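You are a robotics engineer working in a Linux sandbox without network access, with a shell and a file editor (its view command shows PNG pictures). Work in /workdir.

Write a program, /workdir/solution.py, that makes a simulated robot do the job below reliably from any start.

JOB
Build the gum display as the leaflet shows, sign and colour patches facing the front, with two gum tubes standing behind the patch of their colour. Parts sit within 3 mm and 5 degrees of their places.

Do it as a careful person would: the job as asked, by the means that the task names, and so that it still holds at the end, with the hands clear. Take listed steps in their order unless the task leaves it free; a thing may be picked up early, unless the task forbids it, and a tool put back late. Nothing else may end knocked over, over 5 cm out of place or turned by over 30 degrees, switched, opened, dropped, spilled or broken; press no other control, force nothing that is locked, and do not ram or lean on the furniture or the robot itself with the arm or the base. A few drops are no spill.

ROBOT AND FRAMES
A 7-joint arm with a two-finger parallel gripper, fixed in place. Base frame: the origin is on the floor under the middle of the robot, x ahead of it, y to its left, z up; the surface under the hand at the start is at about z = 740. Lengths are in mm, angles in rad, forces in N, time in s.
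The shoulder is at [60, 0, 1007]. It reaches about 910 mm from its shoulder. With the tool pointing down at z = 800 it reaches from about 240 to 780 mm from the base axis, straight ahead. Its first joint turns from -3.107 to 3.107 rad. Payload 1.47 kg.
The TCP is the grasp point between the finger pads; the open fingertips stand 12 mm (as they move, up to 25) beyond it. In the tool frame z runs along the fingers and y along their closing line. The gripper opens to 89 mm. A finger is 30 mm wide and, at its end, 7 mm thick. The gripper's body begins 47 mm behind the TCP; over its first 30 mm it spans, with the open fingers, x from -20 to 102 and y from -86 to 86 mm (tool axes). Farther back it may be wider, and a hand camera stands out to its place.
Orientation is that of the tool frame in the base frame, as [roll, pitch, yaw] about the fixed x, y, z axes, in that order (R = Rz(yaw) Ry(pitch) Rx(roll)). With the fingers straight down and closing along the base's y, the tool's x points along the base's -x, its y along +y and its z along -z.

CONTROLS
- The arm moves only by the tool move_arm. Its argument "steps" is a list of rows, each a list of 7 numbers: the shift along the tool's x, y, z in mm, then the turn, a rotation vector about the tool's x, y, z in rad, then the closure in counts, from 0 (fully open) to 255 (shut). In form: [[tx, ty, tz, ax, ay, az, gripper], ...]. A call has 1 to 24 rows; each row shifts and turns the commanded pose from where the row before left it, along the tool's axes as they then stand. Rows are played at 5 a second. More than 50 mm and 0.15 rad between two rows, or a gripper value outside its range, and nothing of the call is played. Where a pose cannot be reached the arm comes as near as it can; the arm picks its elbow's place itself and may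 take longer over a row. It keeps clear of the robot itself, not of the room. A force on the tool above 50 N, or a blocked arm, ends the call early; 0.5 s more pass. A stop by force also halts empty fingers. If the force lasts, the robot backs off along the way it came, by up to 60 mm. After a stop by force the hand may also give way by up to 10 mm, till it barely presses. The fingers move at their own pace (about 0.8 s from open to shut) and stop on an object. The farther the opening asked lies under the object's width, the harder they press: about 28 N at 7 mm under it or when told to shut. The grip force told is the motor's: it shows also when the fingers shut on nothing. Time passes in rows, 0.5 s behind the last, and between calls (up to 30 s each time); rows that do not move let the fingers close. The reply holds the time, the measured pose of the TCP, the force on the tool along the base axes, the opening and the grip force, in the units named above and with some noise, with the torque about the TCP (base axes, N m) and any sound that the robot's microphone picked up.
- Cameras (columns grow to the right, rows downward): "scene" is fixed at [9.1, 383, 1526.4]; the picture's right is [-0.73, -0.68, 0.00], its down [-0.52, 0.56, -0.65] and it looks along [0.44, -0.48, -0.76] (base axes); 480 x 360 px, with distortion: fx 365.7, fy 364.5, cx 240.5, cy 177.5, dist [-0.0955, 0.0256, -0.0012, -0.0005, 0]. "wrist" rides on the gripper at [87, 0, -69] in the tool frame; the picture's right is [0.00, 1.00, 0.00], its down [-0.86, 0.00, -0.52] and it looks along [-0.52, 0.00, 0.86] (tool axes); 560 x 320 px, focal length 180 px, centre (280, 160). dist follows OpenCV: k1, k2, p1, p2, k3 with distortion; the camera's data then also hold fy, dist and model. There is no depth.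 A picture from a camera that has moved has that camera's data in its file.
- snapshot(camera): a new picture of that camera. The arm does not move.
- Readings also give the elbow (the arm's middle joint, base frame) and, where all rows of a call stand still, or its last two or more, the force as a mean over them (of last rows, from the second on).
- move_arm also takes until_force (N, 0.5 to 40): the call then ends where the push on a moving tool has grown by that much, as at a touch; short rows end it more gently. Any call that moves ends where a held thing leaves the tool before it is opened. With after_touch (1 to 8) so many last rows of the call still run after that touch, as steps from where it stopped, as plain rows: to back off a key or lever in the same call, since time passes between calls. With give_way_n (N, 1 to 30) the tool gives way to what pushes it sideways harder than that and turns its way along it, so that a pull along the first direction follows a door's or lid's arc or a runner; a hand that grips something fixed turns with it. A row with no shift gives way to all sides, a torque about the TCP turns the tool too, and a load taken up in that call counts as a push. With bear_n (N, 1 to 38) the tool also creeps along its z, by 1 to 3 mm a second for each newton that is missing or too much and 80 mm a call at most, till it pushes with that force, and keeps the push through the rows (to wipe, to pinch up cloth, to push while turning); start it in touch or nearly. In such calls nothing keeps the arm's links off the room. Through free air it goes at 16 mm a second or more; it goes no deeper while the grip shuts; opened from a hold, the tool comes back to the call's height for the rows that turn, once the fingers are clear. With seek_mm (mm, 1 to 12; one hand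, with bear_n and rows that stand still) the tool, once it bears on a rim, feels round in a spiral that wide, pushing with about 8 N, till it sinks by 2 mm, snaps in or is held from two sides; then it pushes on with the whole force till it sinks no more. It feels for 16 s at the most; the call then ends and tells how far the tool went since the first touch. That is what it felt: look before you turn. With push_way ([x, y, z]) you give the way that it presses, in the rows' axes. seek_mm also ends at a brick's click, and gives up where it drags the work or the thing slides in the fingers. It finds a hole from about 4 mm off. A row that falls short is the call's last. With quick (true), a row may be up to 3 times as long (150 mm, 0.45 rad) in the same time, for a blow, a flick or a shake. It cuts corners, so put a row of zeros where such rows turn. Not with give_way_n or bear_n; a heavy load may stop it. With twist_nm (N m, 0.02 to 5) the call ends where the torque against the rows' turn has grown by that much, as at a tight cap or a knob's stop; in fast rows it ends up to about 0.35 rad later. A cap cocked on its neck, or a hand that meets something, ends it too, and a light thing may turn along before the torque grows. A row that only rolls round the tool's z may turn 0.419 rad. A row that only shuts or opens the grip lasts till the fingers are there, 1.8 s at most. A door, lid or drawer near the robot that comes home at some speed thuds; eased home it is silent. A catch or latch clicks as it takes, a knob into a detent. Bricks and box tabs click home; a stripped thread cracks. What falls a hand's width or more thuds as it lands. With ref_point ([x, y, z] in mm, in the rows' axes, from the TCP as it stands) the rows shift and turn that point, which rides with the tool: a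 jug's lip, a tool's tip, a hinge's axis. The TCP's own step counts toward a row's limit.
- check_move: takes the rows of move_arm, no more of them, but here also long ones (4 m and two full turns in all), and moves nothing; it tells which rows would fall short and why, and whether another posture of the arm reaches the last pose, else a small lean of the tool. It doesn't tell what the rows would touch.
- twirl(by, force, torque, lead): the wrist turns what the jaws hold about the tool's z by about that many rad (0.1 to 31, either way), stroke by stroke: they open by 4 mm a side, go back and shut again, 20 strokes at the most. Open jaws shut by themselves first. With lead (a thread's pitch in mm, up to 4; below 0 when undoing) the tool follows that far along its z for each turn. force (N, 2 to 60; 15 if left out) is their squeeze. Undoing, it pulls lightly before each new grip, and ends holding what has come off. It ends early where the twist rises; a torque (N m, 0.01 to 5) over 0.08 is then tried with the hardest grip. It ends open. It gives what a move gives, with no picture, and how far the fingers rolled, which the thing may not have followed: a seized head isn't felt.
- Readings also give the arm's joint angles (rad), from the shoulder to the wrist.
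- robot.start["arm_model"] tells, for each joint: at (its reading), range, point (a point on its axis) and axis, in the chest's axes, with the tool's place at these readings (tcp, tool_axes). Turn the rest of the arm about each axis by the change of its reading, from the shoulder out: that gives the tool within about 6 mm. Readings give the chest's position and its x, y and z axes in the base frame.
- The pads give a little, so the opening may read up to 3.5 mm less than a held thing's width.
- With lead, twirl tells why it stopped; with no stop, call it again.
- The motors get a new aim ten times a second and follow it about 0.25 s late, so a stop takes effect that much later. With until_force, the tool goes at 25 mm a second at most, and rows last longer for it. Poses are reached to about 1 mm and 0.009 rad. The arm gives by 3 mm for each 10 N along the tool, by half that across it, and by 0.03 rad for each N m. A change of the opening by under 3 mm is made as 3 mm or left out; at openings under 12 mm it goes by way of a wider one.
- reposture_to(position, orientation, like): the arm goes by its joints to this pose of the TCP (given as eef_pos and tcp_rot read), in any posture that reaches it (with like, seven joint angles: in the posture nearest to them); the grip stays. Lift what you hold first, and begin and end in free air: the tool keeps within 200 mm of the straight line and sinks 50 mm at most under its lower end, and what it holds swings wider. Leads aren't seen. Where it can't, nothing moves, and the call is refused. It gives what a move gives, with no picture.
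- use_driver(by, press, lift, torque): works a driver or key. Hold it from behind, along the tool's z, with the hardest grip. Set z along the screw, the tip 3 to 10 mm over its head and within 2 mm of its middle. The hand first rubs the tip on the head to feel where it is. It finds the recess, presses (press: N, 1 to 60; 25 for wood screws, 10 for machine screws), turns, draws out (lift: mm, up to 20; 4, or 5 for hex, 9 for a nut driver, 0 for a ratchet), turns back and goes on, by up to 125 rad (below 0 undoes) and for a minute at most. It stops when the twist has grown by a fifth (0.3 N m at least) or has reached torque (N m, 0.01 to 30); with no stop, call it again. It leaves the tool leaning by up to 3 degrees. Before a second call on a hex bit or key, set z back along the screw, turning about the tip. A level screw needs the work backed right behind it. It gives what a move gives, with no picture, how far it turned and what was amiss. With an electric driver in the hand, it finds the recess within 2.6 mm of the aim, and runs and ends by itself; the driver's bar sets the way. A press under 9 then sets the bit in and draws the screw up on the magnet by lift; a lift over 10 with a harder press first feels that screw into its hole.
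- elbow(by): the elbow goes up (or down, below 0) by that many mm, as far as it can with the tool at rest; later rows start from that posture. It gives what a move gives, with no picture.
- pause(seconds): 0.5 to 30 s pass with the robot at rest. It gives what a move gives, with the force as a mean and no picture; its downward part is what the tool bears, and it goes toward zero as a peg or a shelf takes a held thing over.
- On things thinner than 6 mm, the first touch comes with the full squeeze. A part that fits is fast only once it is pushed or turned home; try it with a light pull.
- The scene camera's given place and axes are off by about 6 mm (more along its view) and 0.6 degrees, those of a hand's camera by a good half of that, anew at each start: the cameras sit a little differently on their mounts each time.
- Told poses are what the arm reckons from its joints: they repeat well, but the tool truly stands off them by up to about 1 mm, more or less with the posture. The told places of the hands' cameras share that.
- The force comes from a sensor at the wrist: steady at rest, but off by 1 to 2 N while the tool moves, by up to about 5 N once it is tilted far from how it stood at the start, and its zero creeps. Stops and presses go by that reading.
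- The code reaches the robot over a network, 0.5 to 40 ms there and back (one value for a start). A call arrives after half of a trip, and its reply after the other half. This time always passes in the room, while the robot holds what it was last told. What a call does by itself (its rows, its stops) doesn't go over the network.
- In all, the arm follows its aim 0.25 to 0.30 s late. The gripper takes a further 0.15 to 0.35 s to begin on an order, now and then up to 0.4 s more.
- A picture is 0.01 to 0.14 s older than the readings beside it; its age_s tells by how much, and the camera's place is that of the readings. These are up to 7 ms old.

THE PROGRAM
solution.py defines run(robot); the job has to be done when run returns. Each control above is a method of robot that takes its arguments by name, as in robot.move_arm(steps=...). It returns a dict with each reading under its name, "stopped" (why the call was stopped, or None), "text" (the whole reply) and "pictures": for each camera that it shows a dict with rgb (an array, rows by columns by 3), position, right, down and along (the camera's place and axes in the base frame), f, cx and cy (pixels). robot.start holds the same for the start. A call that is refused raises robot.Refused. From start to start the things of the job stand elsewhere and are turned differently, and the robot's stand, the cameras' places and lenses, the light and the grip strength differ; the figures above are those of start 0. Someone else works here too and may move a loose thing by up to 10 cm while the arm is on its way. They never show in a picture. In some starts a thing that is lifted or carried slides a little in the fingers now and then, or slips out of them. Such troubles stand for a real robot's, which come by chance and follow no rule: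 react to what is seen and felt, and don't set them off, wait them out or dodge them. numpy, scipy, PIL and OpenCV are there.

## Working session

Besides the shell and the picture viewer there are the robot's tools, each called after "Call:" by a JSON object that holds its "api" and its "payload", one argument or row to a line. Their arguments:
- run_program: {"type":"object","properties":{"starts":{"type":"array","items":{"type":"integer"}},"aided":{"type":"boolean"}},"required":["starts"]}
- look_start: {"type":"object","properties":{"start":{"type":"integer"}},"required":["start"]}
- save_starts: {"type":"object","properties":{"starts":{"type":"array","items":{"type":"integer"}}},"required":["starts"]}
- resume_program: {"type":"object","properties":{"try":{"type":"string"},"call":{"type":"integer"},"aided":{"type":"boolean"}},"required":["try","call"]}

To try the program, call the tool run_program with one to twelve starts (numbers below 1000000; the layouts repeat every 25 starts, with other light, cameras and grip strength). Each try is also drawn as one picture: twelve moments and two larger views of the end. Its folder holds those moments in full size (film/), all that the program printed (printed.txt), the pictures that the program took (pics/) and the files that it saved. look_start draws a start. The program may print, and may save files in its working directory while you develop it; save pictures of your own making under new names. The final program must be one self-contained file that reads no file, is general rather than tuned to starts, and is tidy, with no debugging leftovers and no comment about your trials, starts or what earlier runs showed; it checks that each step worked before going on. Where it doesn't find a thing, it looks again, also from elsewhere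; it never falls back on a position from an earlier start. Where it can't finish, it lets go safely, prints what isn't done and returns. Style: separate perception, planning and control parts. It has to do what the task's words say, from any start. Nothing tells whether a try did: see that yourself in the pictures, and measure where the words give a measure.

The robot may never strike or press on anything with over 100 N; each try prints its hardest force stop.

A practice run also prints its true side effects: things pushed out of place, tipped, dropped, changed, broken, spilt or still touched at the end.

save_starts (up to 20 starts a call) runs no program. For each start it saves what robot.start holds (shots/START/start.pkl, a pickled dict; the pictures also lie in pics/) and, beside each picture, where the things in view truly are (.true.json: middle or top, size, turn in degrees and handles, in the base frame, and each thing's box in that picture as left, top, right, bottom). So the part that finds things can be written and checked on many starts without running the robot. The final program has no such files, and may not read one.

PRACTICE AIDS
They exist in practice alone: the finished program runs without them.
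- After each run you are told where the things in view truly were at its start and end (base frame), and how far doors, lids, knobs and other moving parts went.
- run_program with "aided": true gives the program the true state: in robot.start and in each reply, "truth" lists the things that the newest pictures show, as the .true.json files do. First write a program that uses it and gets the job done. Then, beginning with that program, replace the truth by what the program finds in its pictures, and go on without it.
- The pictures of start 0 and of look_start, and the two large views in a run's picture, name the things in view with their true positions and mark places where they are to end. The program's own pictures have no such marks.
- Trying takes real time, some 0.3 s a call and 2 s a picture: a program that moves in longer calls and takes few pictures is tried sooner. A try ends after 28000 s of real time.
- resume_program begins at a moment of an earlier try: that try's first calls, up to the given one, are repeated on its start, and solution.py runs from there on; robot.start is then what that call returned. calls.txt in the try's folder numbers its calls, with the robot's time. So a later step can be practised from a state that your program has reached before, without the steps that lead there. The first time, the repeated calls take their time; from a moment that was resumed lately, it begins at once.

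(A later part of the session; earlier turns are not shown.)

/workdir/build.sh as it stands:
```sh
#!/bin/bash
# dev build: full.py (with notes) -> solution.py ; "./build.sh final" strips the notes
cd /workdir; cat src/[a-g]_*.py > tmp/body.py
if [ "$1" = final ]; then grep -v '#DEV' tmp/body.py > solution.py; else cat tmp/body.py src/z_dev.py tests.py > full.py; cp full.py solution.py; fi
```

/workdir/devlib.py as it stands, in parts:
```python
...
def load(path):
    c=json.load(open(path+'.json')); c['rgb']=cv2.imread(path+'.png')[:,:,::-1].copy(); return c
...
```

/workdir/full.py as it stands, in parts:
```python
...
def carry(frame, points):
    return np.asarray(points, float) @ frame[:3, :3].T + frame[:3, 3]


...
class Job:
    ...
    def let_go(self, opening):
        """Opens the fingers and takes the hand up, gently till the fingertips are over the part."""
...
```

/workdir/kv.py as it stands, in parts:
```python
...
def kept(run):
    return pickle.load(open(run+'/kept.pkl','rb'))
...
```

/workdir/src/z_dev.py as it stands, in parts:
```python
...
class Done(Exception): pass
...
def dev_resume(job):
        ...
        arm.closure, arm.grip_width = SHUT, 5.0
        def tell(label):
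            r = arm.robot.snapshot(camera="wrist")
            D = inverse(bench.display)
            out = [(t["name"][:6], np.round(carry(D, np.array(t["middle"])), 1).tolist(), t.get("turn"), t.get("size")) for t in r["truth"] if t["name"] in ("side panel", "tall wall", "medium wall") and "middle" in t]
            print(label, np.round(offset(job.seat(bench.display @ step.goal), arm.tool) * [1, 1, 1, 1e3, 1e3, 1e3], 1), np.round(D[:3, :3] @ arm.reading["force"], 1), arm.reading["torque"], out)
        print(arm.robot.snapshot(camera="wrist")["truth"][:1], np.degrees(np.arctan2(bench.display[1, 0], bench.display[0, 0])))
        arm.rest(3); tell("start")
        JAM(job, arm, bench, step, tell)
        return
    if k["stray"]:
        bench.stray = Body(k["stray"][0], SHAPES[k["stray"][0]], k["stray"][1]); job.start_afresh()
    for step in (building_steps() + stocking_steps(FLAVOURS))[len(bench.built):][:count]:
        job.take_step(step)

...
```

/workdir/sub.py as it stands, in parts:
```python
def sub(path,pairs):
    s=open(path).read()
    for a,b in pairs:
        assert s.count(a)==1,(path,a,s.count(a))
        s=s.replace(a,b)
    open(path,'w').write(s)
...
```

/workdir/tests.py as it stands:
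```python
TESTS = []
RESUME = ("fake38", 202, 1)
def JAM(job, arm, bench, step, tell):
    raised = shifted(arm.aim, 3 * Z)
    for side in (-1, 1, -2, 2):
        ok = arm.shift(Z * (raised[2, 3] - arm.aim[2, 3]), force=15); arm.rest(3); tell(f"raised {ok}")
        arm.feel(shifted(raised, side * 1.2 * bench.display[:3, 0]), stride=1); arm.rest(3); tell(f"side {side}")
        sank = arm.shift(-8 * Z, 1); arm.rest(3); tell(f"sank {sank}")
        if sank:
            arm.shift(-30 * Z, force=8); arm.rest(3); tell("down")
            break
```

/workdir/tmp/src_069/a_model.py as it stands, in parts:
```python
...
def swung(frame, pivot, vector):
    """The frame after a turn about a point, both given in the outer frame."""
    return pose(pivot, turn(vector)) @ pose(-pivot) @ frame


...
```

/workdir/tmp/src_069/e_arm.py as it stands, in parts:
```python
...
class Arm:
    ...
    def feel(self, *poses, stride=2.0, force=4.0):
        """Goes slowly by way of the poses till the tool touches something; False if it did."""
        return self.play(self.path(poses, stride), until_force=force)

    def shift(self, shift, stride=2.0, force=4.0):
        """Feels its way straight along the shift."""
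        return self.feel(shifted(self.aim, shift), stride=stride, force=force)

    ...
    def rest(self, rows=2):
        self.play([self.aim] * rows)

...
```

Call:
{"api": "resume_program", "payload": {
  "try": "069_start1038",
  "call": 202,
  "aided": true
}}

```text
start 1038: the program crashed; ended at 334 s after 45 calls; force stops 0; side effects: gd wall1 is still touched; picture: runs/071_start1038/film.png
truly, at the start (base frame, mm): side panel middle [648.0, 104.0, 802.0], turned -45.0 degrees; side panel middle [729.0, 23.0, 802.0], turned -45.0 degrees; step block middle [338.0, 386.0, 763.0], turned -45.0 degrees; low wall middle [228.0, 238.0, 776.0], turned -45.0 degrees; medium wall middle [282.0, 292.0, 785.0], turned -45.0 degrees; tall wall middle [255.0, 265.0, 790.0], turned -45.0 degrees; lane divider middle [622.0, 131.0, 777.0], turned -45.0 degrees; lane divider middle [675.0, 77.0, 777.0], turned -45.0 degrees; lane divider middle [702.0, 50.0, 777.0], turned -45.0 degrees; sign post middle [364.0, 470.0, 820.0], turned -45.0 degrees; sign post middle [421.0, 414.0, 820.0], turned -45.0 degrees; header sign middle [309.0, 319.0, 789.0], turned -45.0 degrees; teal gum tube middle [526.0, 45.0, 787.0], turned 136.0 degrees; teal gum tube middle [535.0, -54.0, 787.0], turned -61.0 degrees; orange gum tube middle [631.0, -54.0, 787.0], turned 24.0 degrees; orange gum tube middle [438.0, 43.0, 787.0], turned -95.0 degrees
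truly, at the end (base frame, mm): side panel middle [590.0, 181.0, 807.0], turned -45.0 degrees; side panel middle [455.0, 315.0, 806.0], turned -45.0 degrees; step block middle [539.0, 265.0, 785.0], turned -45.0 degrees; low wall middle [228.0, 238.0, 776.0], turned -45.0 degrees; medium wall middle [523.0, 248.0, 835.0], turned -44.0 degrees; tall wall middle [557.0, 282.0, 808.0], turned -45.0 degrees; lane divider middle [621.0, 131.0, 777.0], turned -45.0 degrees; lane divider middle [675.0, 77.0, 777.0], turned -45.0 degrees; lane divider middle [702.0, 50.0, 777.0], turned -45.0 degrees; sign post middle [364.0, 470.0, 820.0], turned -45.0 degrees; sign post middle [421.0, 414.0, 820.0], turned -45.0 degrees; header sign middle [309.0, 319.0, 789.0], turned -45.0 degrees; teal gum tube middle [526.0, 45.0, 787.0], turned 136.0 degrees; teal gum tube middle [534.0, -54.0, 787.0], turned -61.0 degrees; orange gum tube middle [631.0, -54.0, 787.0], turned 24.0 degrees; orange gum tube middle [438.0, 42.0, 787.0], turned -95.0 degrees
 [591.0, 180.0, 806.0], 'size': [5.0, 124.0, 98.0], 'yaw': -45.0, 'tilt': 1, 'foot_top_z': [757.0, 855.0]}] 45.15184064616812
start [  2.5   1.  -29.8  -4.   10.    2. ] [ 1.1 -2.4  0.4] [-0.09, -0.11, 0.0] []
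raised True [  1.6   1.1 -31.1  -7.2  14.    0. ] [-0.  -2.1 -1.8] [-0.31, -0.23, 0.04] []
side -1 [  1.6   1.6 -31.3  -3.2  14.   -0. ] [ 1.4 -2.1 -2.1] [-0.24, -0.23, 0.02] []
sank False [  1.8   1.7 -31.5  -4.    9.   -2. ] [ 2.8 -2.  -1.8] [-0.26, -0.25, 0.02] []
raised True [  1.9   1.8 -31.5  -4.    7.   -2. ] [ 2.3 -2.4 -1.6] [-0.16, -0.22, 0.03] []
side 1 [  3.1   0.4 -31.4  -3.2  -8.   -3. ] [ 0.2 -0.2 -1.3] [-0.22, -0.05, 0.02] []
sank False [  3.7   0.5 -29.8  -3.2 -14.   -3. ] [ 0.4  0.6 -0.2] [-0.09, 0.02, 0.02] []
raised True [  3.8   0.3 -32.   -2.  -16.   -1. ] [ 0.3 -0.3 -1.8] [-0.23, -0.11, -0.01] []
side -2 [  3.5   2.6 -32.6   5.  -16.   -2.9] [ 2.3 -0.9 -2.1] [-0.09, -0.21, 0.04] []
sank False [  3.3   2.4 -30.3   3.  -16.   -2.9] [ 2.8 -0.9 -1.4] [-0.13, -0.22, 0.06] []
raised True [  3.2   3.2 -32.1   3.  -14.   -4.9] [ 2.5 -1.1 -3. ] [-0.13, -0.27, 0.09] []
side 2 [  3.4   0.5 -32.   -2.  -19.   -4. ] [-1.   0.3 -1.2] [-0.15, -0.06, 0.04] []
sank False [  3.5   0.6 -30.5  -5.2 -21.   -1. ] [-2.3  0.   0.2] [-0.15, 0.02, 0.17] []
Traceback (most recent call last):
  File "solution.py", line 2785, in run
    job.stand_down()
    ~~~~~~~~~~~~~~^^
  File "solution.py", line 2766, in stand_down
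    self.set_down()
    ~~~~~~~~~~~~~^^
  File "solution.py", line 2690, in set_down
    self.bring_down(self.grasp.part.pose)
    ~~~~~~~~~~~~~~~^^^^^^^^^^^^^^^^^^^^^^
  File "solution.py", line 2680, in bring_down
    view = self.hover(goal, step.entry + 10)
  File "solution.py", line 2601, in hover
    if not self.follow_slide(view):
           ~~~~~~~~~~~~~~~~~^^^^^^
  File "solution.py", line 2580, in follow_slide
    slide = slide_between(self.grip_view, view, self.gripped) if self.grasp.part.stands else 0.0
            ~~~~~~~~~~~~~^^^^^^^^^^^^^^^^^^^^^^^^^^^^^^^^^^^^
  File "solution.py", line 1159, in slide_between
    places, shown = before.project(carry(before.hand.pose @ held.pose, grid) - slides[:, None, None, None] * Z)
                    ^^^^^^^^^^^^^^
AttributeError: 'NoneType' object has no attribute 'project'
```

```bash
cd /workdir; head -c 700 runs/071_start1038/printed.txt; ls runs/069_start1038/pics | head -30
```

```text
[{'name': 'side panel', 'centre': [591.0, 180.0, 806.0], 'size': [5.0, 124.0, 98.0], 'yaw': -45.0, 'tilt': 1, 'foot_top_z': [757.0, 855.0]}] 45.15184064616812
start [  2.5   1.  -29.8  -4.   10.    2. ] [ 1.1 -2.4  0.4] [-0.09, -0.11, 0.0] []
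raised True [  1.6   1.1 -31.1  -7.2  14.    0. ] [-0.  -2.1 -1.8] [-0.31, -0.23, 0.04] []
side -1 [  1.6   1.6 -31.3  -3.2  14.   -0. ] [ 1.4 -2.1 -2.1] [-0.24, -0.23, 0.02] []
sank False [  1.8   1.7 -31.5  -4.    9.   -2. ] [ 2.8 -2.  -1.8] [-0.26, -0.25, 0.02] []
raised True [  1.9   1.8 -31.5  -4.    7.   -2. ] [ 2.3 -2.4 -1.6] [-0.16, -0.22, 0.03] []
side 1 [  3.1   0.4 -31.4  -3.2  -8.   -3. ] [ 0.2 -0.2 -1.3] [-0.22, -0.05, 0.02] []
sank False [000_scene.json
000_scene.png
000_wrist.json
000_wrist.png
005_scene.json
005_scene.png
008_wrist.json
008_wrist.png
012_wrist.json
012_wrist.png
015_wrist.json
015_wrist.png
019_wrist.json
019_wrist.png
022_wrist.json
022_wrist.png
026_wrist.json
026_wrist.png
029_wrist.json
029_wrist.png
034_wrist.json
034_wrist.png
037_wrist.json
037_wrist.png
042_wrist.json
042_wrist.png
045_wrist.json
045_wrist.png
049_wrist.json
049_wrist.png
```

```bash
cd /workdir; export OMP_NUM_THREADS=1 OPENBLAS_NUM_THREADS=1; ls runs/069_start1038/pics | sed -n '/^19[0-9]\|^2[0-3][0-9]/p' | tr '\n' ' '; python3 - <<'E'
import pickle, numpy as np, json, glob
np.set_printoptions(precision=2, suppress=True, linewidth=200)
K=pickle.load(open('runs/fake38/kept.pkl','rb'))
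for n,k in K.items(): print(n, k.keys(), k['display'], k['tool'])
k=list(K.values())[-1]; D=np.linalg.inv(k['display'])
for f in sorted(glob.glob('runs/069_start1038/pics/2[0-4]*.json')):
    j=json.load(open(f)); 
    if 'right' not in j: print(j.keys()); break
    print(f[-14:], D[:3,:3]@j['position']+D[:3,3], 1e3*D[:3,:3]@j['right'])
E
python3 - <<'E'
import re,glob,numpy as np
np.set_printoptions(precision=2, suppress=True, linewidth=200)
rows=[]
for f in glob.glob('/workdir/runs/06[3-5]_start10*/log.txt'):
    name=None
    for l in open(f):
        if l.startswith('====='): name=l[6:].split('[')[0].strip()
        if l.startswith('   gap') and 'wall' in name:
            v=[float(x) for x in re.findall(r'-?\d+\.?\d*(?:e-?\d+)?', l)]
            rows.append(v)
r=np.array([x for x in rows if len(x)==10]); print(len(r)); print(r.std(0)); print(np.abs(r).max(0)); print(np.percentile(np.abs(r[:,5])+0.095*np.abs(r[:,9]),[50,75,90,97]))
E
```

```text
191_wrist.json 191_wrist.png 196_wrist.json 196_wrist.png 200_wrist.json 200_wrist.png 209_wrist.json 209_wrist.png 219_wrist.json 219_wrist.png 223_wrist.json 223_wrist.png 229_wrist.json 229_wrist.png 233_wrist.json 233_wrist.png 203 dict_keys(['tool', 'mount', 'opening', 'grey', 'display', 'truth', 'built', 'loose', 'racks', 'stray', 'held', 'jam']) [[  0.71  -0.71   0.   521.78]
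 [  0.71   0.71   0.   248.49]
 [ -0.    -0.     1.   772.94]
 [  0.     0.     0.     1.  ]] [[  0.71  -0.7    0.   522.9 ]
 [ -0.7   -0.71   0.   248.1 ]
 [  0.    -0.    -1.   903.9 ]
 [  0.     0.     0.     1.  ]]
200_wrist.json [ 47.93 -86.75 233.55] [-1000.      -3.29     0.85]
209_wrist.json [ 47.45 -86.24 192.35] [-999.98    4.63    1.05]
219_wrist.json [-139.32  115.01  164.14] [-1000.      -2.02    -0.65]
223_wrist.json [-139.51  114.96  109.24] [-1000.      -0.88    -2.55]
229_wrist.json [  0.14 -86.61 202.03] [-1000.      -2.02    -1.25]
233_wrist.json [ -0.48 -89.21 157.83] [-999.95   -9.16   -4.65]
241_wrist.json [  0.64 -87.53 201.43] [-999.96  -13.4    -2.55]
245_wrist.json [ 60.48   2.48 400.58] [   7.89 -999.94   -6.28]
246_wrist.json [ 60.48   2.48 400.48] [   7.75 -999.94   -6.28]
75
[3.69 0.6  0.52 0.82 0.31 0.31 3.69 2.44 1.47 2.84]
[31.94  3.    3.    6.8   0.85  1.13 31.94  5.9   4.81  7.44]
[0.68 0.85 1.05 1.36]
```

```bash
cd /workdir; grep -n -A6 "^def swung" src/a_model.py; sed -n 64,79p src/e_arm.py; python3 - <<'E'
from sub import *
sub('src/z_dev.py', [('np.array(t["middle"])', 'np.array(t["centre"])'), ('t.get("turn"), t.get("size")', 't.get("yaw"), t.get("tilt")'), (' and "middle" in t]', ']'),
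 ("""        JAM(job, arm, bench, step, tell)
        return
""", """        JAM(job, arm, bench, step, tell)
        job.let_go(job.grasp.release)
        return
""")])
open('tests.py','w').write('''TESTS = []
RESUME = ("fake38", 202, 1)
def JAM(job, arm, bench, step, tell):
    start = arm.aim
    for spin in (0.014, -0.014, 0.028, -0.028):
        ok = arm.feel(swung(start, start[:3, 3], spin * Z), force=15); arm.rest(3); tell(f"spin {spin} {ok}")
        sank = arm.shift(-8 * Z, 1, force=6); arm.rest(3); tell(f"sank {sank}")
        if sank:
            arm.shift(-30 * Z, force=8); arm.rest(3); tell("down")
            break
''')
E
./build.sh
```

```text
77:def swung(frame, pivot, vector):
78-    """The frame after a turn about a point, both given in the outer frame."""
79-    return pose(pivot, turn(vector)) @ pose(-pivot) @ frame
80-
81-
82-def nudged(frame, twist):
83-    """The frame after a shift and a turn along its own axes."""
    def play(self, path, **options):
        """Follows the path; False if it was stopped on the way."""
        for first in range(0, len(path), MOST_ROWS):
            rows, poses = self.rows(path[first:first + MOST_ROWS])
            self.reading = self.order(self.robot.move_arm, steps=rows, **options)
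            stopped = self.reading["stopped"]
            log_reading(self)  #DEV
            stopped = stopped or separation(self.tool, poses[-1]) > 20
            self.aim = nearest_on(poses, self.tool) if stopped else poses[-1]
            if self.opening < 0.5 * self.grip_width:
                self.grip_width = 0.0
                raise Setback("it slipped out of the fingers")
            if stopped:
                return False
        return True
```

Call:
{"api": "resume_program", "payload": {
  "try": "069_start1038",
  "call": 202,
  "aided": true
}}

```text
start 1038: the program ran to its end; ended at 328 s after 33 calls; force stops 0; side effects: none; picture: runs/072_start1038/film.png
truly, at the start (base frame, mm): side panel middle [648.0, 104.0, 802.0], turned -45.0 degrees; side panel middle [729.0, 23.0, 802.0], turned -45.0 degrees; step block middle [338.0, 386.0, 763.0], turned -45.0 degrees; low wall middle [228.0, 238.0, 776.0], turned -45.0 degrees; medium wall middle [282.0, 292.0, 785.0], turned -45.0 degrees; tall wall middle [255.0, 265.0, 790.0], turned -45.0 degrees; lane divider middle [622.0, 131.0, 777.0], turned -45.0 degrees; lane divider middle [675.0, 77.0, 777.0], turned -45.0 degrees; lane divider middle [702.0, 50.0, 777.0], turned -45.0 degrees; sign post middle [364.0, 470.0, 820.0], turned -45.0 degrees; sign post middle [421.0, 414.0, 820.0], turned -45.0 degrees; header sign middle [309.0, 319.0, 789.0], turned -45.0 degrees; teal gum tube middle [526.0, 45.0, 787.0], turned 136.0 degrees; teal gum tube middle [535.0, -54.0, 787.0], turned -61.0 degrees; orange gum tube middle [631.0, -54.0, 787.0], turned 24.0 degrees; orange gum tube middle [438.0, 43.0, 787.0], turned -95.0 degrees
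truly, at the end (base frame, mm): side panel middle [590.0, 180.0, 806.0], turned -45.0 degrees; side panel middle [456.0, 314.0, 806.0], turned -45.0 degrees; step block middle [539.0, 265.0, 785.0], turned -45.0 degrees; low wall middle [228.0, 238.0, 776.0], turned -45.0 degrees; medium wall middle [523.0, 246.0, 833.0], turned -45.0 degrees; tall wall middle [557.0, 281.0, 808.0], turned -45.0 degrees; lane divider middle [621.0, 131.0, 777.0], turned -45.0 degrees; lane divider middle [675.0, 77.0, 777.0], turned -45.0 degrees; lane divider middle [702.0, 50.0, 777.0], turned -45.0 degrees; sign post middle [364.0, 470.0, 820.0], turned -45.0 degrees; sign post middle [421.0, 414.0, 820.0], turned -45.0 degrees; header sign middle [309.0, 319.0, 789.0], turned -45.0 degrees; teal gum tube middle [526.0, 45.0, 787.0], turned 136.0 degrees; teal gum tube middle [534.0, -54.0, 787.0], turned -61.0 degrees; orange gum tube middle [631.0, -54.0, 787.0], turned 24.0 degrees; orange gum tube middle [438.0, 43.0, 787.0], turned -95.0 degrees
.15, -0.13, 0.0] [('side p', [-0.5, -96.7, 33.0], -45.0, 0), ('side p', [0.0, 92.8, 33.1], -45.0, 1), ('medium', [-0.9, -2.6, 60.1], -44.0, 2), ('tall w', [47.9, -2.1, 35.1], -45.0, 0)]
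spin 0.014 True [  2.6   0.6 -29.6  -4.1   7.  -12. ] [ 1.7 -3.3  0.7] [-0.09, -0.06, -0.15] [('side p', [0.2, -97.4, 33.0], -45.0, 0), ('side p', [0.0, 92.8, 33.1], -45.0, 1), ('medium', [-0.9, -2.6, 60.1], -44.0, 2), ('tall w', [47.9, -2.1, 35.1], -45.0, 0)]
sank False [  2.7   1.2 -29.9  -2.    9.   -7. ] [ 1.8 -2.8 -0.1] [-0.21, -0.17, -0.1] [('side p', [-0.5, -96.7, 33.0], -45.0, 0), ('side p', [0.0, 92.8, 33.1], -45.0, 1), ('medium', [-0.9, -2.6, 60.1], -44.0, 2), ('tall w', [47.9, -2.1, 35.1], -45.0, 0)]
spin -0.014 True [  3.    1.2 -29.4  -5.2   5.    5. ] [-1.1 -2.7  1.2] [-0.14, -0.13, 0.19] [('side p', [-0.5, -96.7, 33.0], -45.0, 0), ('side p', [0.0, 92.8, 33.1], -45.0, 1), ('medium', [-1.6, -3.3, 60.1], -44.0, 3), ('tall w', [47.9, -2.1, 35.1], -45.0, 0)]
sank False [  2.7   1.3 -29.2  -5.2   7.   11. ] [ 0.5 -3.5  0.4] [-0.21, -0.19, 0.19] [('side p', [-0.5, -96.7, 33.0], -45.0, 0), ('side p', [0.0, 92.8, 33.1], -45.0, 1), ('medium', [-1.6, -3.3, 60.1], -45.0, 3), ('tall w', [47.9, -2.1, 35.1], -45.0, 0)]
spin 0.028 True [  2.6   0.6 -29.2  -6.1   5.  -15. ] [ 1.4 -3.1  1.3] [-0.12, -0.19, -0.22] [('side p', [0.2, -96.0, 33.0], -45.0, 0), ('side p', [0.0, 92.8, 33.1], -45.0, 1), ('medium', [-0.9, -2.6, 60.1], -44.0, 3), ('tall w', [47.9, -2.1, 35.1], -45.0, 0)]
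sank False [  2.6   1.  -29.3  -2.    5.  -15. ] [ 1.8 -3.3  0.2] [-0.16, -0.22, -0.18] [('side p', [0.2, -96.0, 33.0], -45.0, 0), ('side p', [0.0, 92.8, 33.1], -45.0, 1), ('medium', [-0.9, -2.6, 60.1], -44.0, 3), ('tall w', [47.9, -2.1, 35.1], -45.0, 0)]
spin -0.028 True [  2.8   1.6 -29.2  -5.2   5.   16. ] [-0.4 -2.6  1.3] [-0.11, -0.08, 0.37] [('side p', [-0.5, -96.7, 33.0], -45.0, 0), ('side p', [0.0, 92.8, 33.1], -45.0, 1), ('medium', [-1.6, -3.3, 60.1], -44.0, 3), ('tall w', [47.9, -2.1, 35.1], -45.0, 0)]
sank False [  2.8   1.3 -28.9  -5.2   3.   16. ] [-0.1 -3.   0.7] [-0.14, -0.12, 0.33] [('side p', [-0.5, -96.7, 33.0], -45.0, 0), ('side p', [0.0, 92.8, 33.1], -45.0, 1), ('medium', [-1.6, -3.3, 60.1], -45.0, 3), ('tall w', [47.9, -2.1, 35.1], -45.0, 0)]
Not in place: medium wall, low wall, lane divider, lane divider, lane divider, sign post, sign post, header sign, teal gum tube, orange gum tube, purple gum tube, white gum tube, teal gum tube, orange gum tube, purple gum tube, white gum tube.
```

```bash
cd /workdir; cat runs/072_start1038/printed.txt | cut -c1-330
```

```text
[{'name': 'side panel', 'centre': [591.0, 180.0, 806.0], 'size': [5.0, 124.0, 98.0], 'yaw': -45.0, 'tilt': 1, 'foot_top_z': [757.0, 855.0]}] 45.15184064616812
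start [  2.5   0.8 -29.8  -4.   10.    2. ] [ 1.4 -2.   0.4] [-0.15, -0.13, 0.0] [('side p', [-0.5, -96.7, 33.0], -45.0, 0), ('side p', [0.0, 92.8, 33.1], -45.0, 1), ('medium', [-0.9, -2.6, 60.1], -44.0, 2), ('tall w', [47.9, -2.1, 35.1], -45.0, 0)]
spin 0.014 True [  2.6   0.6 -29.6  -4.1   7.  -12. ] [ 1.7 -3.3  0.7] [-0.09, -0.06, -0.15] [('side p', [0.2, -97.4, 33.0], -45.0, 0), ('side p', [0.0, 92.8, 33.1], -45.0, 1), ('medium', [-0.9, -2.6, 60.1], -44.0, 2), ('tall w', [47.9, -2.1, 35.1], -45.0, 0)]
sank False [  2.7   1.2 -29.9  -2.    9.   -7. ] [ 1.8 -2.8 -0.1] [-0.21, -0.17, -0.1] [('side p', [-0.5, -96.7, 33.0], -45.0, 0), ('side p', [0.0, 92.8, 33.1], -45.0, 1), ('medium', [-0.9, -2.6, 60.1], -44.0, 2), ('tall w', [47.9, -2.1, 35.1], -45.0, 0)]
spin -0.014 True [  3.    1.2 -29.4  -5.2   5.    5. ] [-1.1 -2.7  1.2] [-0.14, -0.13, 0.19] [('side p', [-0.5, -96.7, 33.0], -45.0, 0), ('side p', [0.0, 92.8, 33.1], -45.0, 1), ('medium', [-1.6, -3.3, 60.1], -44.0, 3), ('tall w', [47.9, -2.1, 35.1], -45.0, 0)]
sank False [  2.7   1.3 -29.2  -5.2   7.   11. ] [ 0.5 -3.5  0.4] [-0.21, -0.19, 0.19] [('side p', [-0.5, -96.7, 33.0], -45.0, 0), ('side p', [0.0, 92.8, 33.1], -45.0, 1), ('medium', [-1.6, -3.3, 60.1], -45.0, 3), ('tall w', [47.9, -2.1, 35.1], -45.0, 0)]
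spin 0.028 True [  2.6   0.6 -29.2  -6.1   5.  -15. ] [ 1.4 -3.1  1.3] [-0.12, -0.19, -0.22] [('side p', [0.2, -96.0, 33.0], -45.0, 0), ('side p', [0.0, 92.8, 33.1], -45.0, 1), ('medium', [-0.9, -2.6, 60.1], -44.0, 3), ('tall w', [47.9, -2.1, 35.1], -45.0, 0)]
sank False [  2.6   1.  -29.3  -2.    5.  -15. ] [ 1.8 -3.3  0.2] [-0.16, -0.22, -0.18] [('side p', [0.2, -96.0, 33.0], -45.0, 0), ('side p', [0.0, 92.8, 33.1], -45.0, 1), ('medium', [-0.9, -2.6, 60.1], -44.0, 3), ('tall w', [47.9, -2.1, 35.1], -45.0, 0)]
spin -0.028 True [  2.8   1.6 -29.2  -5.2   5.   16. ] [-0.4 -2.6  1.3] [-0.11, -0.08, 0.37] [('side p', [-0.5, -96.7, 33.0], -45.0, 0), ('side p', [0.0, 92.8, 33.1], -45.0, 1), ('medium', [-1.6, -3.3, 60.1], -44.0, 3), ('tall w', [47.9, -2.1, 35.1], -45.0, 0)]
sank False [  2.8   1.3 -28.9  -5.2   3.   16. ] [-0.1 -3.   0.7] [-0.14, -0.12, 0.33] [('side p', [-0.5, -96.7, 33.0], -45.0, 0), ('side p', [0.0, 92.8, 33.1], -45.0, 1), ('medium', [-1.6, -3.3, 60.1], -45.0, 3), ('tall w', [47.9, -2.1, 35.1], -45.0, 0)]
Not in place: medium wall, low wall, lane divider, lane divider, lane divider, sign post, sign post, header sign, teal gum tube, orange gum tube, purple gum tube, white gum tube, teal gum tube, orange gum tube, purple gum tube, white gum tube.
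```

```bash
cd /workdir; python3 - <<'E'
open('tests.py','w').write('''TESTS = []
RESUME = ("fake38", 202, 1)
def JAM(job, arm, bench, step, tell):
    start = arm.aim
    pivot = carry(bench.display, np.array([0, 95.0, 65]))
    for angle in (0.02, 0.04, 0.055):
        ok = arm.feel(swung(start, pivot, -angle * bench.display[:3, 0]), stride=1, force=15); arm.rest(3); tell(f"level {angle} {ok}")
    ok = arm.shift(3 * Z, 1, force=15); arm.rest(3); tell(f"up {ok}")
    start = arm.aim
    for spin in (0, 0.012, -0.012):
        ok = arm.feel(swung(start, start[:3, 3], spin * Z), force=15); arm.rest(3); tell(f"spin {spin} {ok}")
        sank = arm.shift(-12 * Z, 0.7, force=2.5); arm.rest(3); tell(f"sank {sank}")
        if sank:
            arm.shift(-30 * Z, force=8); arm.rest(3); tell("down")
            break
''')
E
./build.sh
```

```text
(no output)
```

Call:
{"api": "resume_program", "payload": {
  "try": "069_start1038",
  "call": 202,
  "aided": true
}}

```text
start 1038: the program ran to its end; ended at 335 s after 38 calls; force stops 0; side effects: none; picture: runs/073_start1038/film.png
truly, at the start (base frame, mm): side panel middle [648.0, 104.0, 802.0], turned -45.0 degrees; side panel middle [729.0, 23.0, 802.0], turned -45.0 degrees; step block middle [338.0, 386.0, 763.0], turned -45.0 degrees; low wall middle [228.0, 238.0, 776.0], turned -45.0 degrees; medium wall middle [282.0, 292.0, 785.0], turned -45.0 degrees; tall wall middle [255.0, 265.0, 790.0], turned -45.0 degrees; lane divider middle [622.0, 131.0, 777.0], turned -45.0 degrees; lane divider middle [675.0, 77.0, 777.0], turned -45.0 degrees; lane divider middle [702.0, 50.0, 777.0], turned -45.0 degrees; sign post middle [364.0, 470.0, 820.0], turned -45.0 degrees; sign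 post middle [421.0, 414.0, 820.0], turned -45.0 degrees; header sign middle [309.0, 319.0, 789.0], turned -45.0 degrees; teal gum tube middle [526.0, 45.0, 787.0], turned 136.0 degrees; teal gum tube middle [535.0, -54.0, 787.0], turned -61.0 degrees; orange gum tube middle [631.0, -54.0, 787.0], turned 24.0 degrees; orange gum tube middle [438.0, 43.0, 787.0], turned -95.0 degrees
truly, at the end (base frame, mm): side panel middle [590.0, 180.0, 806.0], turned -45.0 degrees; side panel middle [456.0, 315.0, 806.0], turned -45.0 degrees; step block middle [539.0, 265.0, 785.0], turned -45.0 degrees; low wall middle [228.0, 238.0, 776.0], turned -45.0 degrees; medium wall middle [523.0, 247.0, 803.0], turned -45.0 degrees; tall wall middle [557.0, 281.0, 808.0], turned -45.0 degrees; lane divider middle [621.0, 131.0, 777.0], turned -45.0 degrees; lane divider middle [675.0, 77.0, 777.0], turned -45.0 degrees; lane divider middle [702.0, 50.0, 777.0], turned -45.0 degrees; sign post middle [364.0, 470.0, 820.0], turned -45.0 degrees; sign post middle [421.0, 414.0, 820.0], turned -45.0 degrees; header sign middle [309.0, 319.0, 789.0], turned -45.0 degrees; teal gum tube middle [526.0, 45.0, 787.0], turned 136.0 degrees; teal gum tube middle [535.0, -54.0, 787.0], turned -61.0 degrees; orange gum tube middle [631.0, -54.0, 787.0], turned 24.0 degrees; orange gum tube middle [438.0, 42.0, 787.0], turned -95.0 degrees
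 0.5 -0.2 -0.2] [-0.01, 0.01, 0.04] [('side p', [-0.5, -96.7, 33.0], -45.0, 0), ('side p', [0.8, 93.5, 33.1], -45.0, 0), ('medium', [-0.9, -1.2, 63.1], -44.0, 1), ('tall w', [48.6, -1.3, 35.1], -45.0, 0)]
level 0.055 True [ -0.5   1.1 -33.8  -9.2  52.    0.1] [ 0.3  0.3 -0.6] [0.01, 0.02, 0.03] [('side p', [-0.5, -96.7, 33.0], -45.0, 0), ('side p', [0.8, 93.5, 33.1], -45.0, 0), ('medium', [-0.9, -1.2, 64.1], -44.0, 0), ('tall w', [48.6, -1.3, 35.1], -45.0, 0)]
up True [ -0.6   1.  -36.9  -9.2  52.    0.1] [ 0.5  0.4 -1.3] [-0.05, -0.01, 0.03] [('side p', [-0.5, -96.7, 33.0], -45.0, 0), ('side p', [0.8, 93.5, 33.1], -45.0, 0), ('medium', [-0.9, -1.2, 68.1], -44.0, 0), ('tall w', [48.6, -1.3, 35.1], -45.0, 0)]
spin 0 True [ -0.6   1.  -36.9  -9.2  52.    0.1] [ 0.4  0.2 -1.3] [-0.03, -0.01, 0.03] [('side p', [-0.5, -96.7, 33.0], -45.0, 0), ('side p', [0.8, 93.5, 33.1], -45.0, 0), ('medium', [-0.9, -1.2, 67.1], -44.0, 0), ('tall w', [48.6, -1.3, 35.1], -45.0, 0)]
sank False [  0.1   0.8 -33.5  -7.2  54.    0. ] [ 0.2  0.4 -1.2] [-0.05, 0.0, 0.01] [('side p', [-0.5, -96.7, 33.0], -45.0, 0), ('side p', [0.8, 93.5, 33.1], -45.0, 0), ('medium', [-0.9, -1.2, 64.1], -44.0, 0), ('tall w', [48.6, -1.3, 35.1], -45.0, 0)]
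spin 0.012 True [  0.    1.1 -36.8  -6.9  54.   -9. ] [ 0.4  0.2 -1.3] [-0.06, 0.02, 0.01] [('side p', [-0.5, -96.7, 33.0], -45.0, 0), ('side p', [0.8, 93.5, 33.1], -45.0, 0), ('medium', [-1.6, -1.9, 68.1], -44.0, 0), ('tall w', [48.6, -1.3, 35.1], -45.0, 0)]
sank False [ -0.3   1.2 -33.3  -5.   50.   -8. ] [ 0.5  0.4 -0.5] [-0.03, 0.08, 0.0] [('side p', [-0.5, -96.7, 33.0], -45.0, 0), ('side p', [0.8, 93.5, 33.1], -45.0, 0), ('medium', [-0.9, -1.2, 64.1], -44.0, 0), ('tall w', [48.6, -1.3, 35.1], -45.0, 0)]
spin -0.012 True [  1.4   0.7 -36.9   3.8  54.    6.7] [ 0.   2.3 -1.7] [-0.05, 0.06, 0.03] [('side p', [0.2, -97.4, 33.0], -45.0, 0), ('side p', [0.7, 92.1, 33.1], -45.0, 1), ('medium', [-0.2, -3.3, 68.1], -45.0, 0), ('tall w', [47.9, -2.1, 35.1], -45.0, 0)]
sank False [  1.4   0.3 -32.5  -0.2  54.    8.8] [ 0.6  3.4 -0.2] [0.1, 0.12, -0.04] [('side p', [0.2, -97.4, 33.0], -45.0, 0), ('side p', [0.7, 92.1, 33.1], -45.0, 1), ('medium', [-0.2, -3.3, 63.1], -45.0, 0), ('tall w', [47.9, -2.1, 35.1], -45.0, 0)]
Not in place: medium wall, low wall, lane divider, lane divider, lane divider, sign post, sign post, header sign, teal gum tube, orange gum tube, purple gum tube, white gum tube, teal gum tube, orange gum tube, purple gum tube, white gum tube.
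```

```bash
cd /workdir; cat runs/073_start1038/printed.txt | cut -c1-330 | head -6
```

```text
[{'name': 'side panel', 'centre': [591.0, 180.0, 806.0], 'size': [5.0, 124.0, 98.0], 'yaw': -45.0, 'tilt': 1, 'foot_top_z': [757.0, 855.0]}] 45.15184064616812
start [  2.5   1.  -29.8  -4.   10.    2. ] [ 1.1 -2.4  0.4] [-0.09, -0.11, 0.0] [('side p', [-0.5, -96.7, 33.0], -45.0, 0), ('side p', [0.0, 92.8, 33.1], -45.0, 1), ('medium', [-0.9, -2.6, 60.1], -45.0, 2), ('tall w', [47.9, -2.1, 35.1], -45.0, 0)]
level 0.02 True [  1.5   1.1 -30.9  -0.   21.    1.9] [ 1.3 -1.8 -0.1] [-0.13, -0.13, 0.02] [('side p', [-0.5, -96.7, 33.0], -45.0, 0), ('side p', [0.8, 93.5, 33.1], -45.0, 0), ('medium', [-1.6, -1.9, 62.1], -45.0, 2), ('tall w', [47.9, -2.1, 35.1], -45.0, 0)]
level 0.04 True [  0.1   0.9 -32.3  -7.2  35.    2. ] [ 0.5 -0.2 -0.2] [-0.01, 0.01, 0.04] [('side p', [-0.5, -96.7, 33.0], -45.0, 0), ('side p', [0.8, 93.5, 33.1], -45.0, 0), ('medium', [-0.9, -1.2, 63.1], -44.0, 1), ('tall w', [48.6, -1.3, 35.1], -45.0, 0)]
level 0.055 True [ -0.5   1.1 -33.8  -9.2  52.    0.1] [ 0.3  0.3 -0.6] [0.01, 0.02, 0.03] [('side p', [-0.5, -96.7, 33.0], -45.0, 0), ('side p', [0.8, 93.5, 33.1], -45.0, 0), ('medium', [-0.9, -1.2, 64.1], -44.0, 0), ('tall w', [48.6, -1.3, 35.1], -45.0, 0)]
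up True [ -0.6   1.  -36.9  -9.2  52.    0.1] [ 0.5  0.4 -1.3] [-0.05, -0.01, 0.03] [('side p', [-0.5, -96.7, 33.0], -45.0, 0), ('side p', [0.8, 93.5, 33.1], -45.0, 0), ('medium', [-0.9, -1.2, 68.1], -44.0, 0), ('tall w', [48.6, -1.3, 35.1], -45.0, 0)]
```

```bash
cd /workdir; ls -t t_*.py tmp/*.py | head -8; grep -n -A52 "^def fit" src/b_edges.py; grep -n -A22 "^def slide_between" src/c_find.py; sed -n 58,65p src/f_bench.py; sed -n 143,158p src/f_bench.py; grep -ln "_wrist.json\|\.json" t_*.py tmp/t*.py 2>/dev/null | head
```

```text
tmp/body.py
t_38b.py
t_38.py
tmp/final_069.py
t_31f.py
t_31e.py
t_31d.py
t_31c.py
269:def fit(views, bodies, scenery, frame, spread, start=None, reaches=(2.5, 1.5, 1.2)):
270-    """Moves bodies that are fixed to a frame till their edges lie on those in the views.
271-
272-    spread tells how far the frame is expected to lie from where it is given. Blur makes
273-    outlines look a little wider or narrower than they are; that swell is a seventh unknown."""
274-    spread, current = np.asarray(spread, float), frame if start is None else start
275-    for reach in reaches:
276-        traces = trace_all(views, moved(bodies, frame, current), scenery, reach)
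277-        if not traces:
278-            return Fit(current, 0.0, 0, 0, np.diag(spread ** 2))
279-        misses, found = (np.concatenate(column) for column in zip(*(t.peaks(reach) for t in traces)))
280-        slopes = np.vstack([np.c_[trace.slopes(current), trace.profile] for trace in traces])
281-        trust = np.concatenate([trace.trust for trace in traces])
282-        clear = ~np.concatenate([trace.crowded for trace in traces])
283-        use = found & clear
284-        step, doubt = robust_step(slopes[use], misses[use], trust[use], np.r_[offset(frame, current), 0],
285-                                  np.r_[spread, 0.4], reach / 2.5)
286-        current = nudged(current, step[:6])
287-        good = use & (np.abs(misses - slopes @ step) < 0.85)
288-        says = (unit(slopes[:, :3]) ** 2)[:, :2]
289-        says = np.c_[says > 2 * says[:, ::-1], np.ones(len(says))]
290-        shares = (good @ says + 1) / (clear @ says + 2)
291-        count, expected, support = int(good.sum()), int(clear.sum()), float(shares[2] + shares.min()) / 2
292-        SHARES[:] = shares  #DEV
293-    return Fit(current, support, count, expected, doubt[:6, :6])
339:def slide_between(before, after, held):
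340-    """How far a held body has slid down in the fingers from one view to the other, by the look of its top."""
341-    shape, across = held.shape, unit(held.pose[1, :3] * (1, 1, 0))
342-    if shape.period:
343-        across = across.round()
344-    along = np.cross(Z, across)
345-    ticks = np.arange(-1, 1, 0.005) * ((shape.hull.corners @ along).max() + 6)
346-    sides = np.linspace(-1, 1, 11) * min((shape.hull.corners @ across).max() + 1.5, 6)
347-    grid = ticks[:, None, None] * along + sides[:, None] * across
348-    grid[..., 2] = shape.top(grid.reshape(-1, 3)).reshape(grid.shape[:2])
349-    slides = np.r_[0, np.arange(-5, 30, 0.25)]
350-    places, shown = before.project(carry(before.hand.pose @ held.pose, grid) - slides[:, None, None, None] * Z)
351-    shown = (shown & shown[0]).all(axis=2)
352-
353-    def features(view, spots):
354-        tones = pixels(view.tones, spots)[..., 3:8, :].mean(axis=-2)
355-        step = ticks[1] - ticks[0]
356-        slope = np.linalg.norm(gaussian_filter1d(tones, 0.6 / step, axis=1, order=1), axis=-1) / step
357-        slope = slope / (slope + 8)
358-        return shown * (slope - gaussian_filter1d(slope, 4 / step, axis=1)), pixels(view.likeness(shape.colour), spots)
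359-
360-    (old, old_colour), (new, new_colour) = features(before, places[:1]), features(after, places)
361-    match = (old * new).sum(axis=1) / np.sqrt((old ** 2).sum(axis=1) * (new ** 2).sum(axis=1) + 1e-6)
    # Taking pictures

    def snap(self):
        picture = self.robot.snapshot(camera="wrist")["pictures"]["wrist"]
        keep(self)  #DEV
        tool = self.arm.tool
        return View(picture, tool @ self.mount, hand(tool, self.arm.opening, wedged=False), self.grey)

    def track(self, view, point):
        """Sets the display's pose by this view, most exactly at the given point of it; False if it isn't seen."""
        bodies = self.assembly()
        scenery = self.things()[len(bodies):] + moved([self.held] * bool(self.held), pose(), view.hand.pose)
        shifts, yaws = np.linspace(-10, 10, 17), np.linspace(-0.04, 0.04, 9)
        starts = self.display, search([view], bodies, scenery, self.display, {0: shifts, 1: shifts, 5: yaws}, 20)
        spread = (4, 4, 2, 0.005, 0.005, 0.015)
        result = max((fit([view], bodies, scenery, self.display, spread, start, (3, 2, 1.2)) for start in starts),
                     key=lambda result: result.count)
        seen, known = carry(result.pose, point), carry(self.display, point)
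        seen += (seen - view.eye) * (known - seen)[2] / (seen - view.eye)[2]
        note("   display", (seen - known) @ self.display[:3, :3], wrapped(heading(result.pose) - heading(self.display)) * 1e3, result.support, result.count)  #DEV
        if result.support > 0.5:
            self.display = upright(seen, heading(result.pose)) @ pose(-point)
        return result.support > 0.5

t_a.py
t_base.py
```

```bash
cd /workdir; cat t_38b.py; cat t_38.py | head -40; sed -n 361,366p src/c_find.py
```

```text
from kv import *
R='runs/069_start1038/pics/'
told,mount,grey,D=pickle.load(open('tmp/s38.pkl','rb'))
def raw(n): p=loadpic(R+n+'_wrist'); return p,told_place(p)@inverse(told)
def view(n,op=5): p,t=raw(n); return View(p,t@mount,hand(t,op,False),grey)
steps=building_steps(); base=Body('base',BASE,pose(),-5); B=moved([base]+[s.body for s in steps[:4]],pose(),D)
ims=[]
for n,h in (('229',74),('233',29.6),('241',74)):
    v=view(n); w=Body('medium wall',SHAPES['medium wall'],D@pose((0.5,0,h)))
    r=fit([v],[w],B,w.pose,(2,3,2,.03,.02,.02),reaches=(6,4,2.5,1.5)); print(n,offset(D,r.pose)*[1,1,1,1e3,1e3,1e3],r.support,r.count)
    im=cv2.imread(R+n+'_wrist.png')[:200,170:390]; ims.append(cv2.resize(np.uint8(255*(im/255)**.7),None,fx=2.5,fy=2.5,interpolation=cv2.INTER_CUBIC))
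for n in ('219','223','209'):
    im=cv2.imread(R+n+'_wrist.png')[:200,170:390]; ims.append(cv2.resize(np.uint8(255*(im/255)**.7),None,fx=2.5,fy=2.5,interpolation=cv2.INTER_CUBIC))
grid(ims,3)
for n in '219 223'.split(): p,t=raw(n); print(n,'tool',offset(D,t)[:3],'axes z',t[:3,2]@D[:3,:3]*1e3,'y',t[:3,1]@D[:3,:3]*1e3)
from kv import *
R='runs/069_start1038/pics/'
K=kept('runs/067_start1031'); told=K[min(K)]['mount']
p=loadpic(R+'000_wrist'); print(p.keys())
def raw(n): p=loadpic(R+n+'_wrist'); return p,told_place(p)@inverse(told)
def view(n,mount,op,grey=None): p,t=raw(n); return View(p,t@mount,hand(t,op,False),grey)
base=Body('base',BASE,pose(),-5); rough=upright((523,247,770),np.pi/4); S=[];V=[]
for n in '012 015 019 022 026 029'.split():
    v=view(n,told,88.8); near=locate([v],base.at(rough),[],9,4).pose
    seen=fit([v],[base.at(near)],[],near,np.repeat([10,.03],3)); print(n,seen.support)
    if seen.support>.6: S.append((v.hand.pose,seen)); V.append(v)
grey=mat_colour(V,rough); mount,D=calibrate(S,told,rough); print(D[:3,3],np.degrees(heading(D)),offset(told,mount))
pickle.dump((told,mount,grey,D),open('tmp/s38.pkl','wb'))
steps=building_steps()
for n in '196 200 209 229 233 241 251 260'.split():
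    p,t=raw(n); print(n,'tool',offset(D,t)[:3],'axes z',t[:3,2]@D[:3,:3]*1e3,'y',t[:3,1]@D[:3,:3]*1e3)
for n,nb in (('196',3),('200',3),('209',4),('229',4),('233',4),('241',4),('278',4)):
    v=view(n,mount,5 if n not in('209','278') else 13,grey); B=moved([base]+[s.body for s in steps[:nb]],pose(),D)
    for i,b in enumerate(B):
        r=fit([v],[b],[x for x in B if x is not b],b.pose,(3,3,3,.02,.02,.02),reaches=(5,3,1.5))
        print('  ',n,b.name,offset(b.pose,r.pose)*[1,1,1,1e3,1e3,1e3],round(r.support,2),r.count)
    match = (old * new).sum(axis=1) / np.sqrt((old ** 2).sum(axis=1) * (new ** 2).sum(axis=1) + 1e-6)
    change = (shown * ((new_colour - old_colour) ** 2).mean(axis=2)).sum(axis=1) / (shown.sum(axis=1) + 1)
    matt = shape.colour in HUES and held.kind != "tube"  # glare can wash out the colour of a tube's lid
    merit = match - 5 * change * matt - 0.003 * np.abs(slides) - 0.2 * (np.abs(slides) > 1)
    note("   slide", slides[merit.argmax()], match[merit.argmax()], merit.max() - merit[0])  #DEV
    return max(slides[merit.argmax()], 0.0)
```

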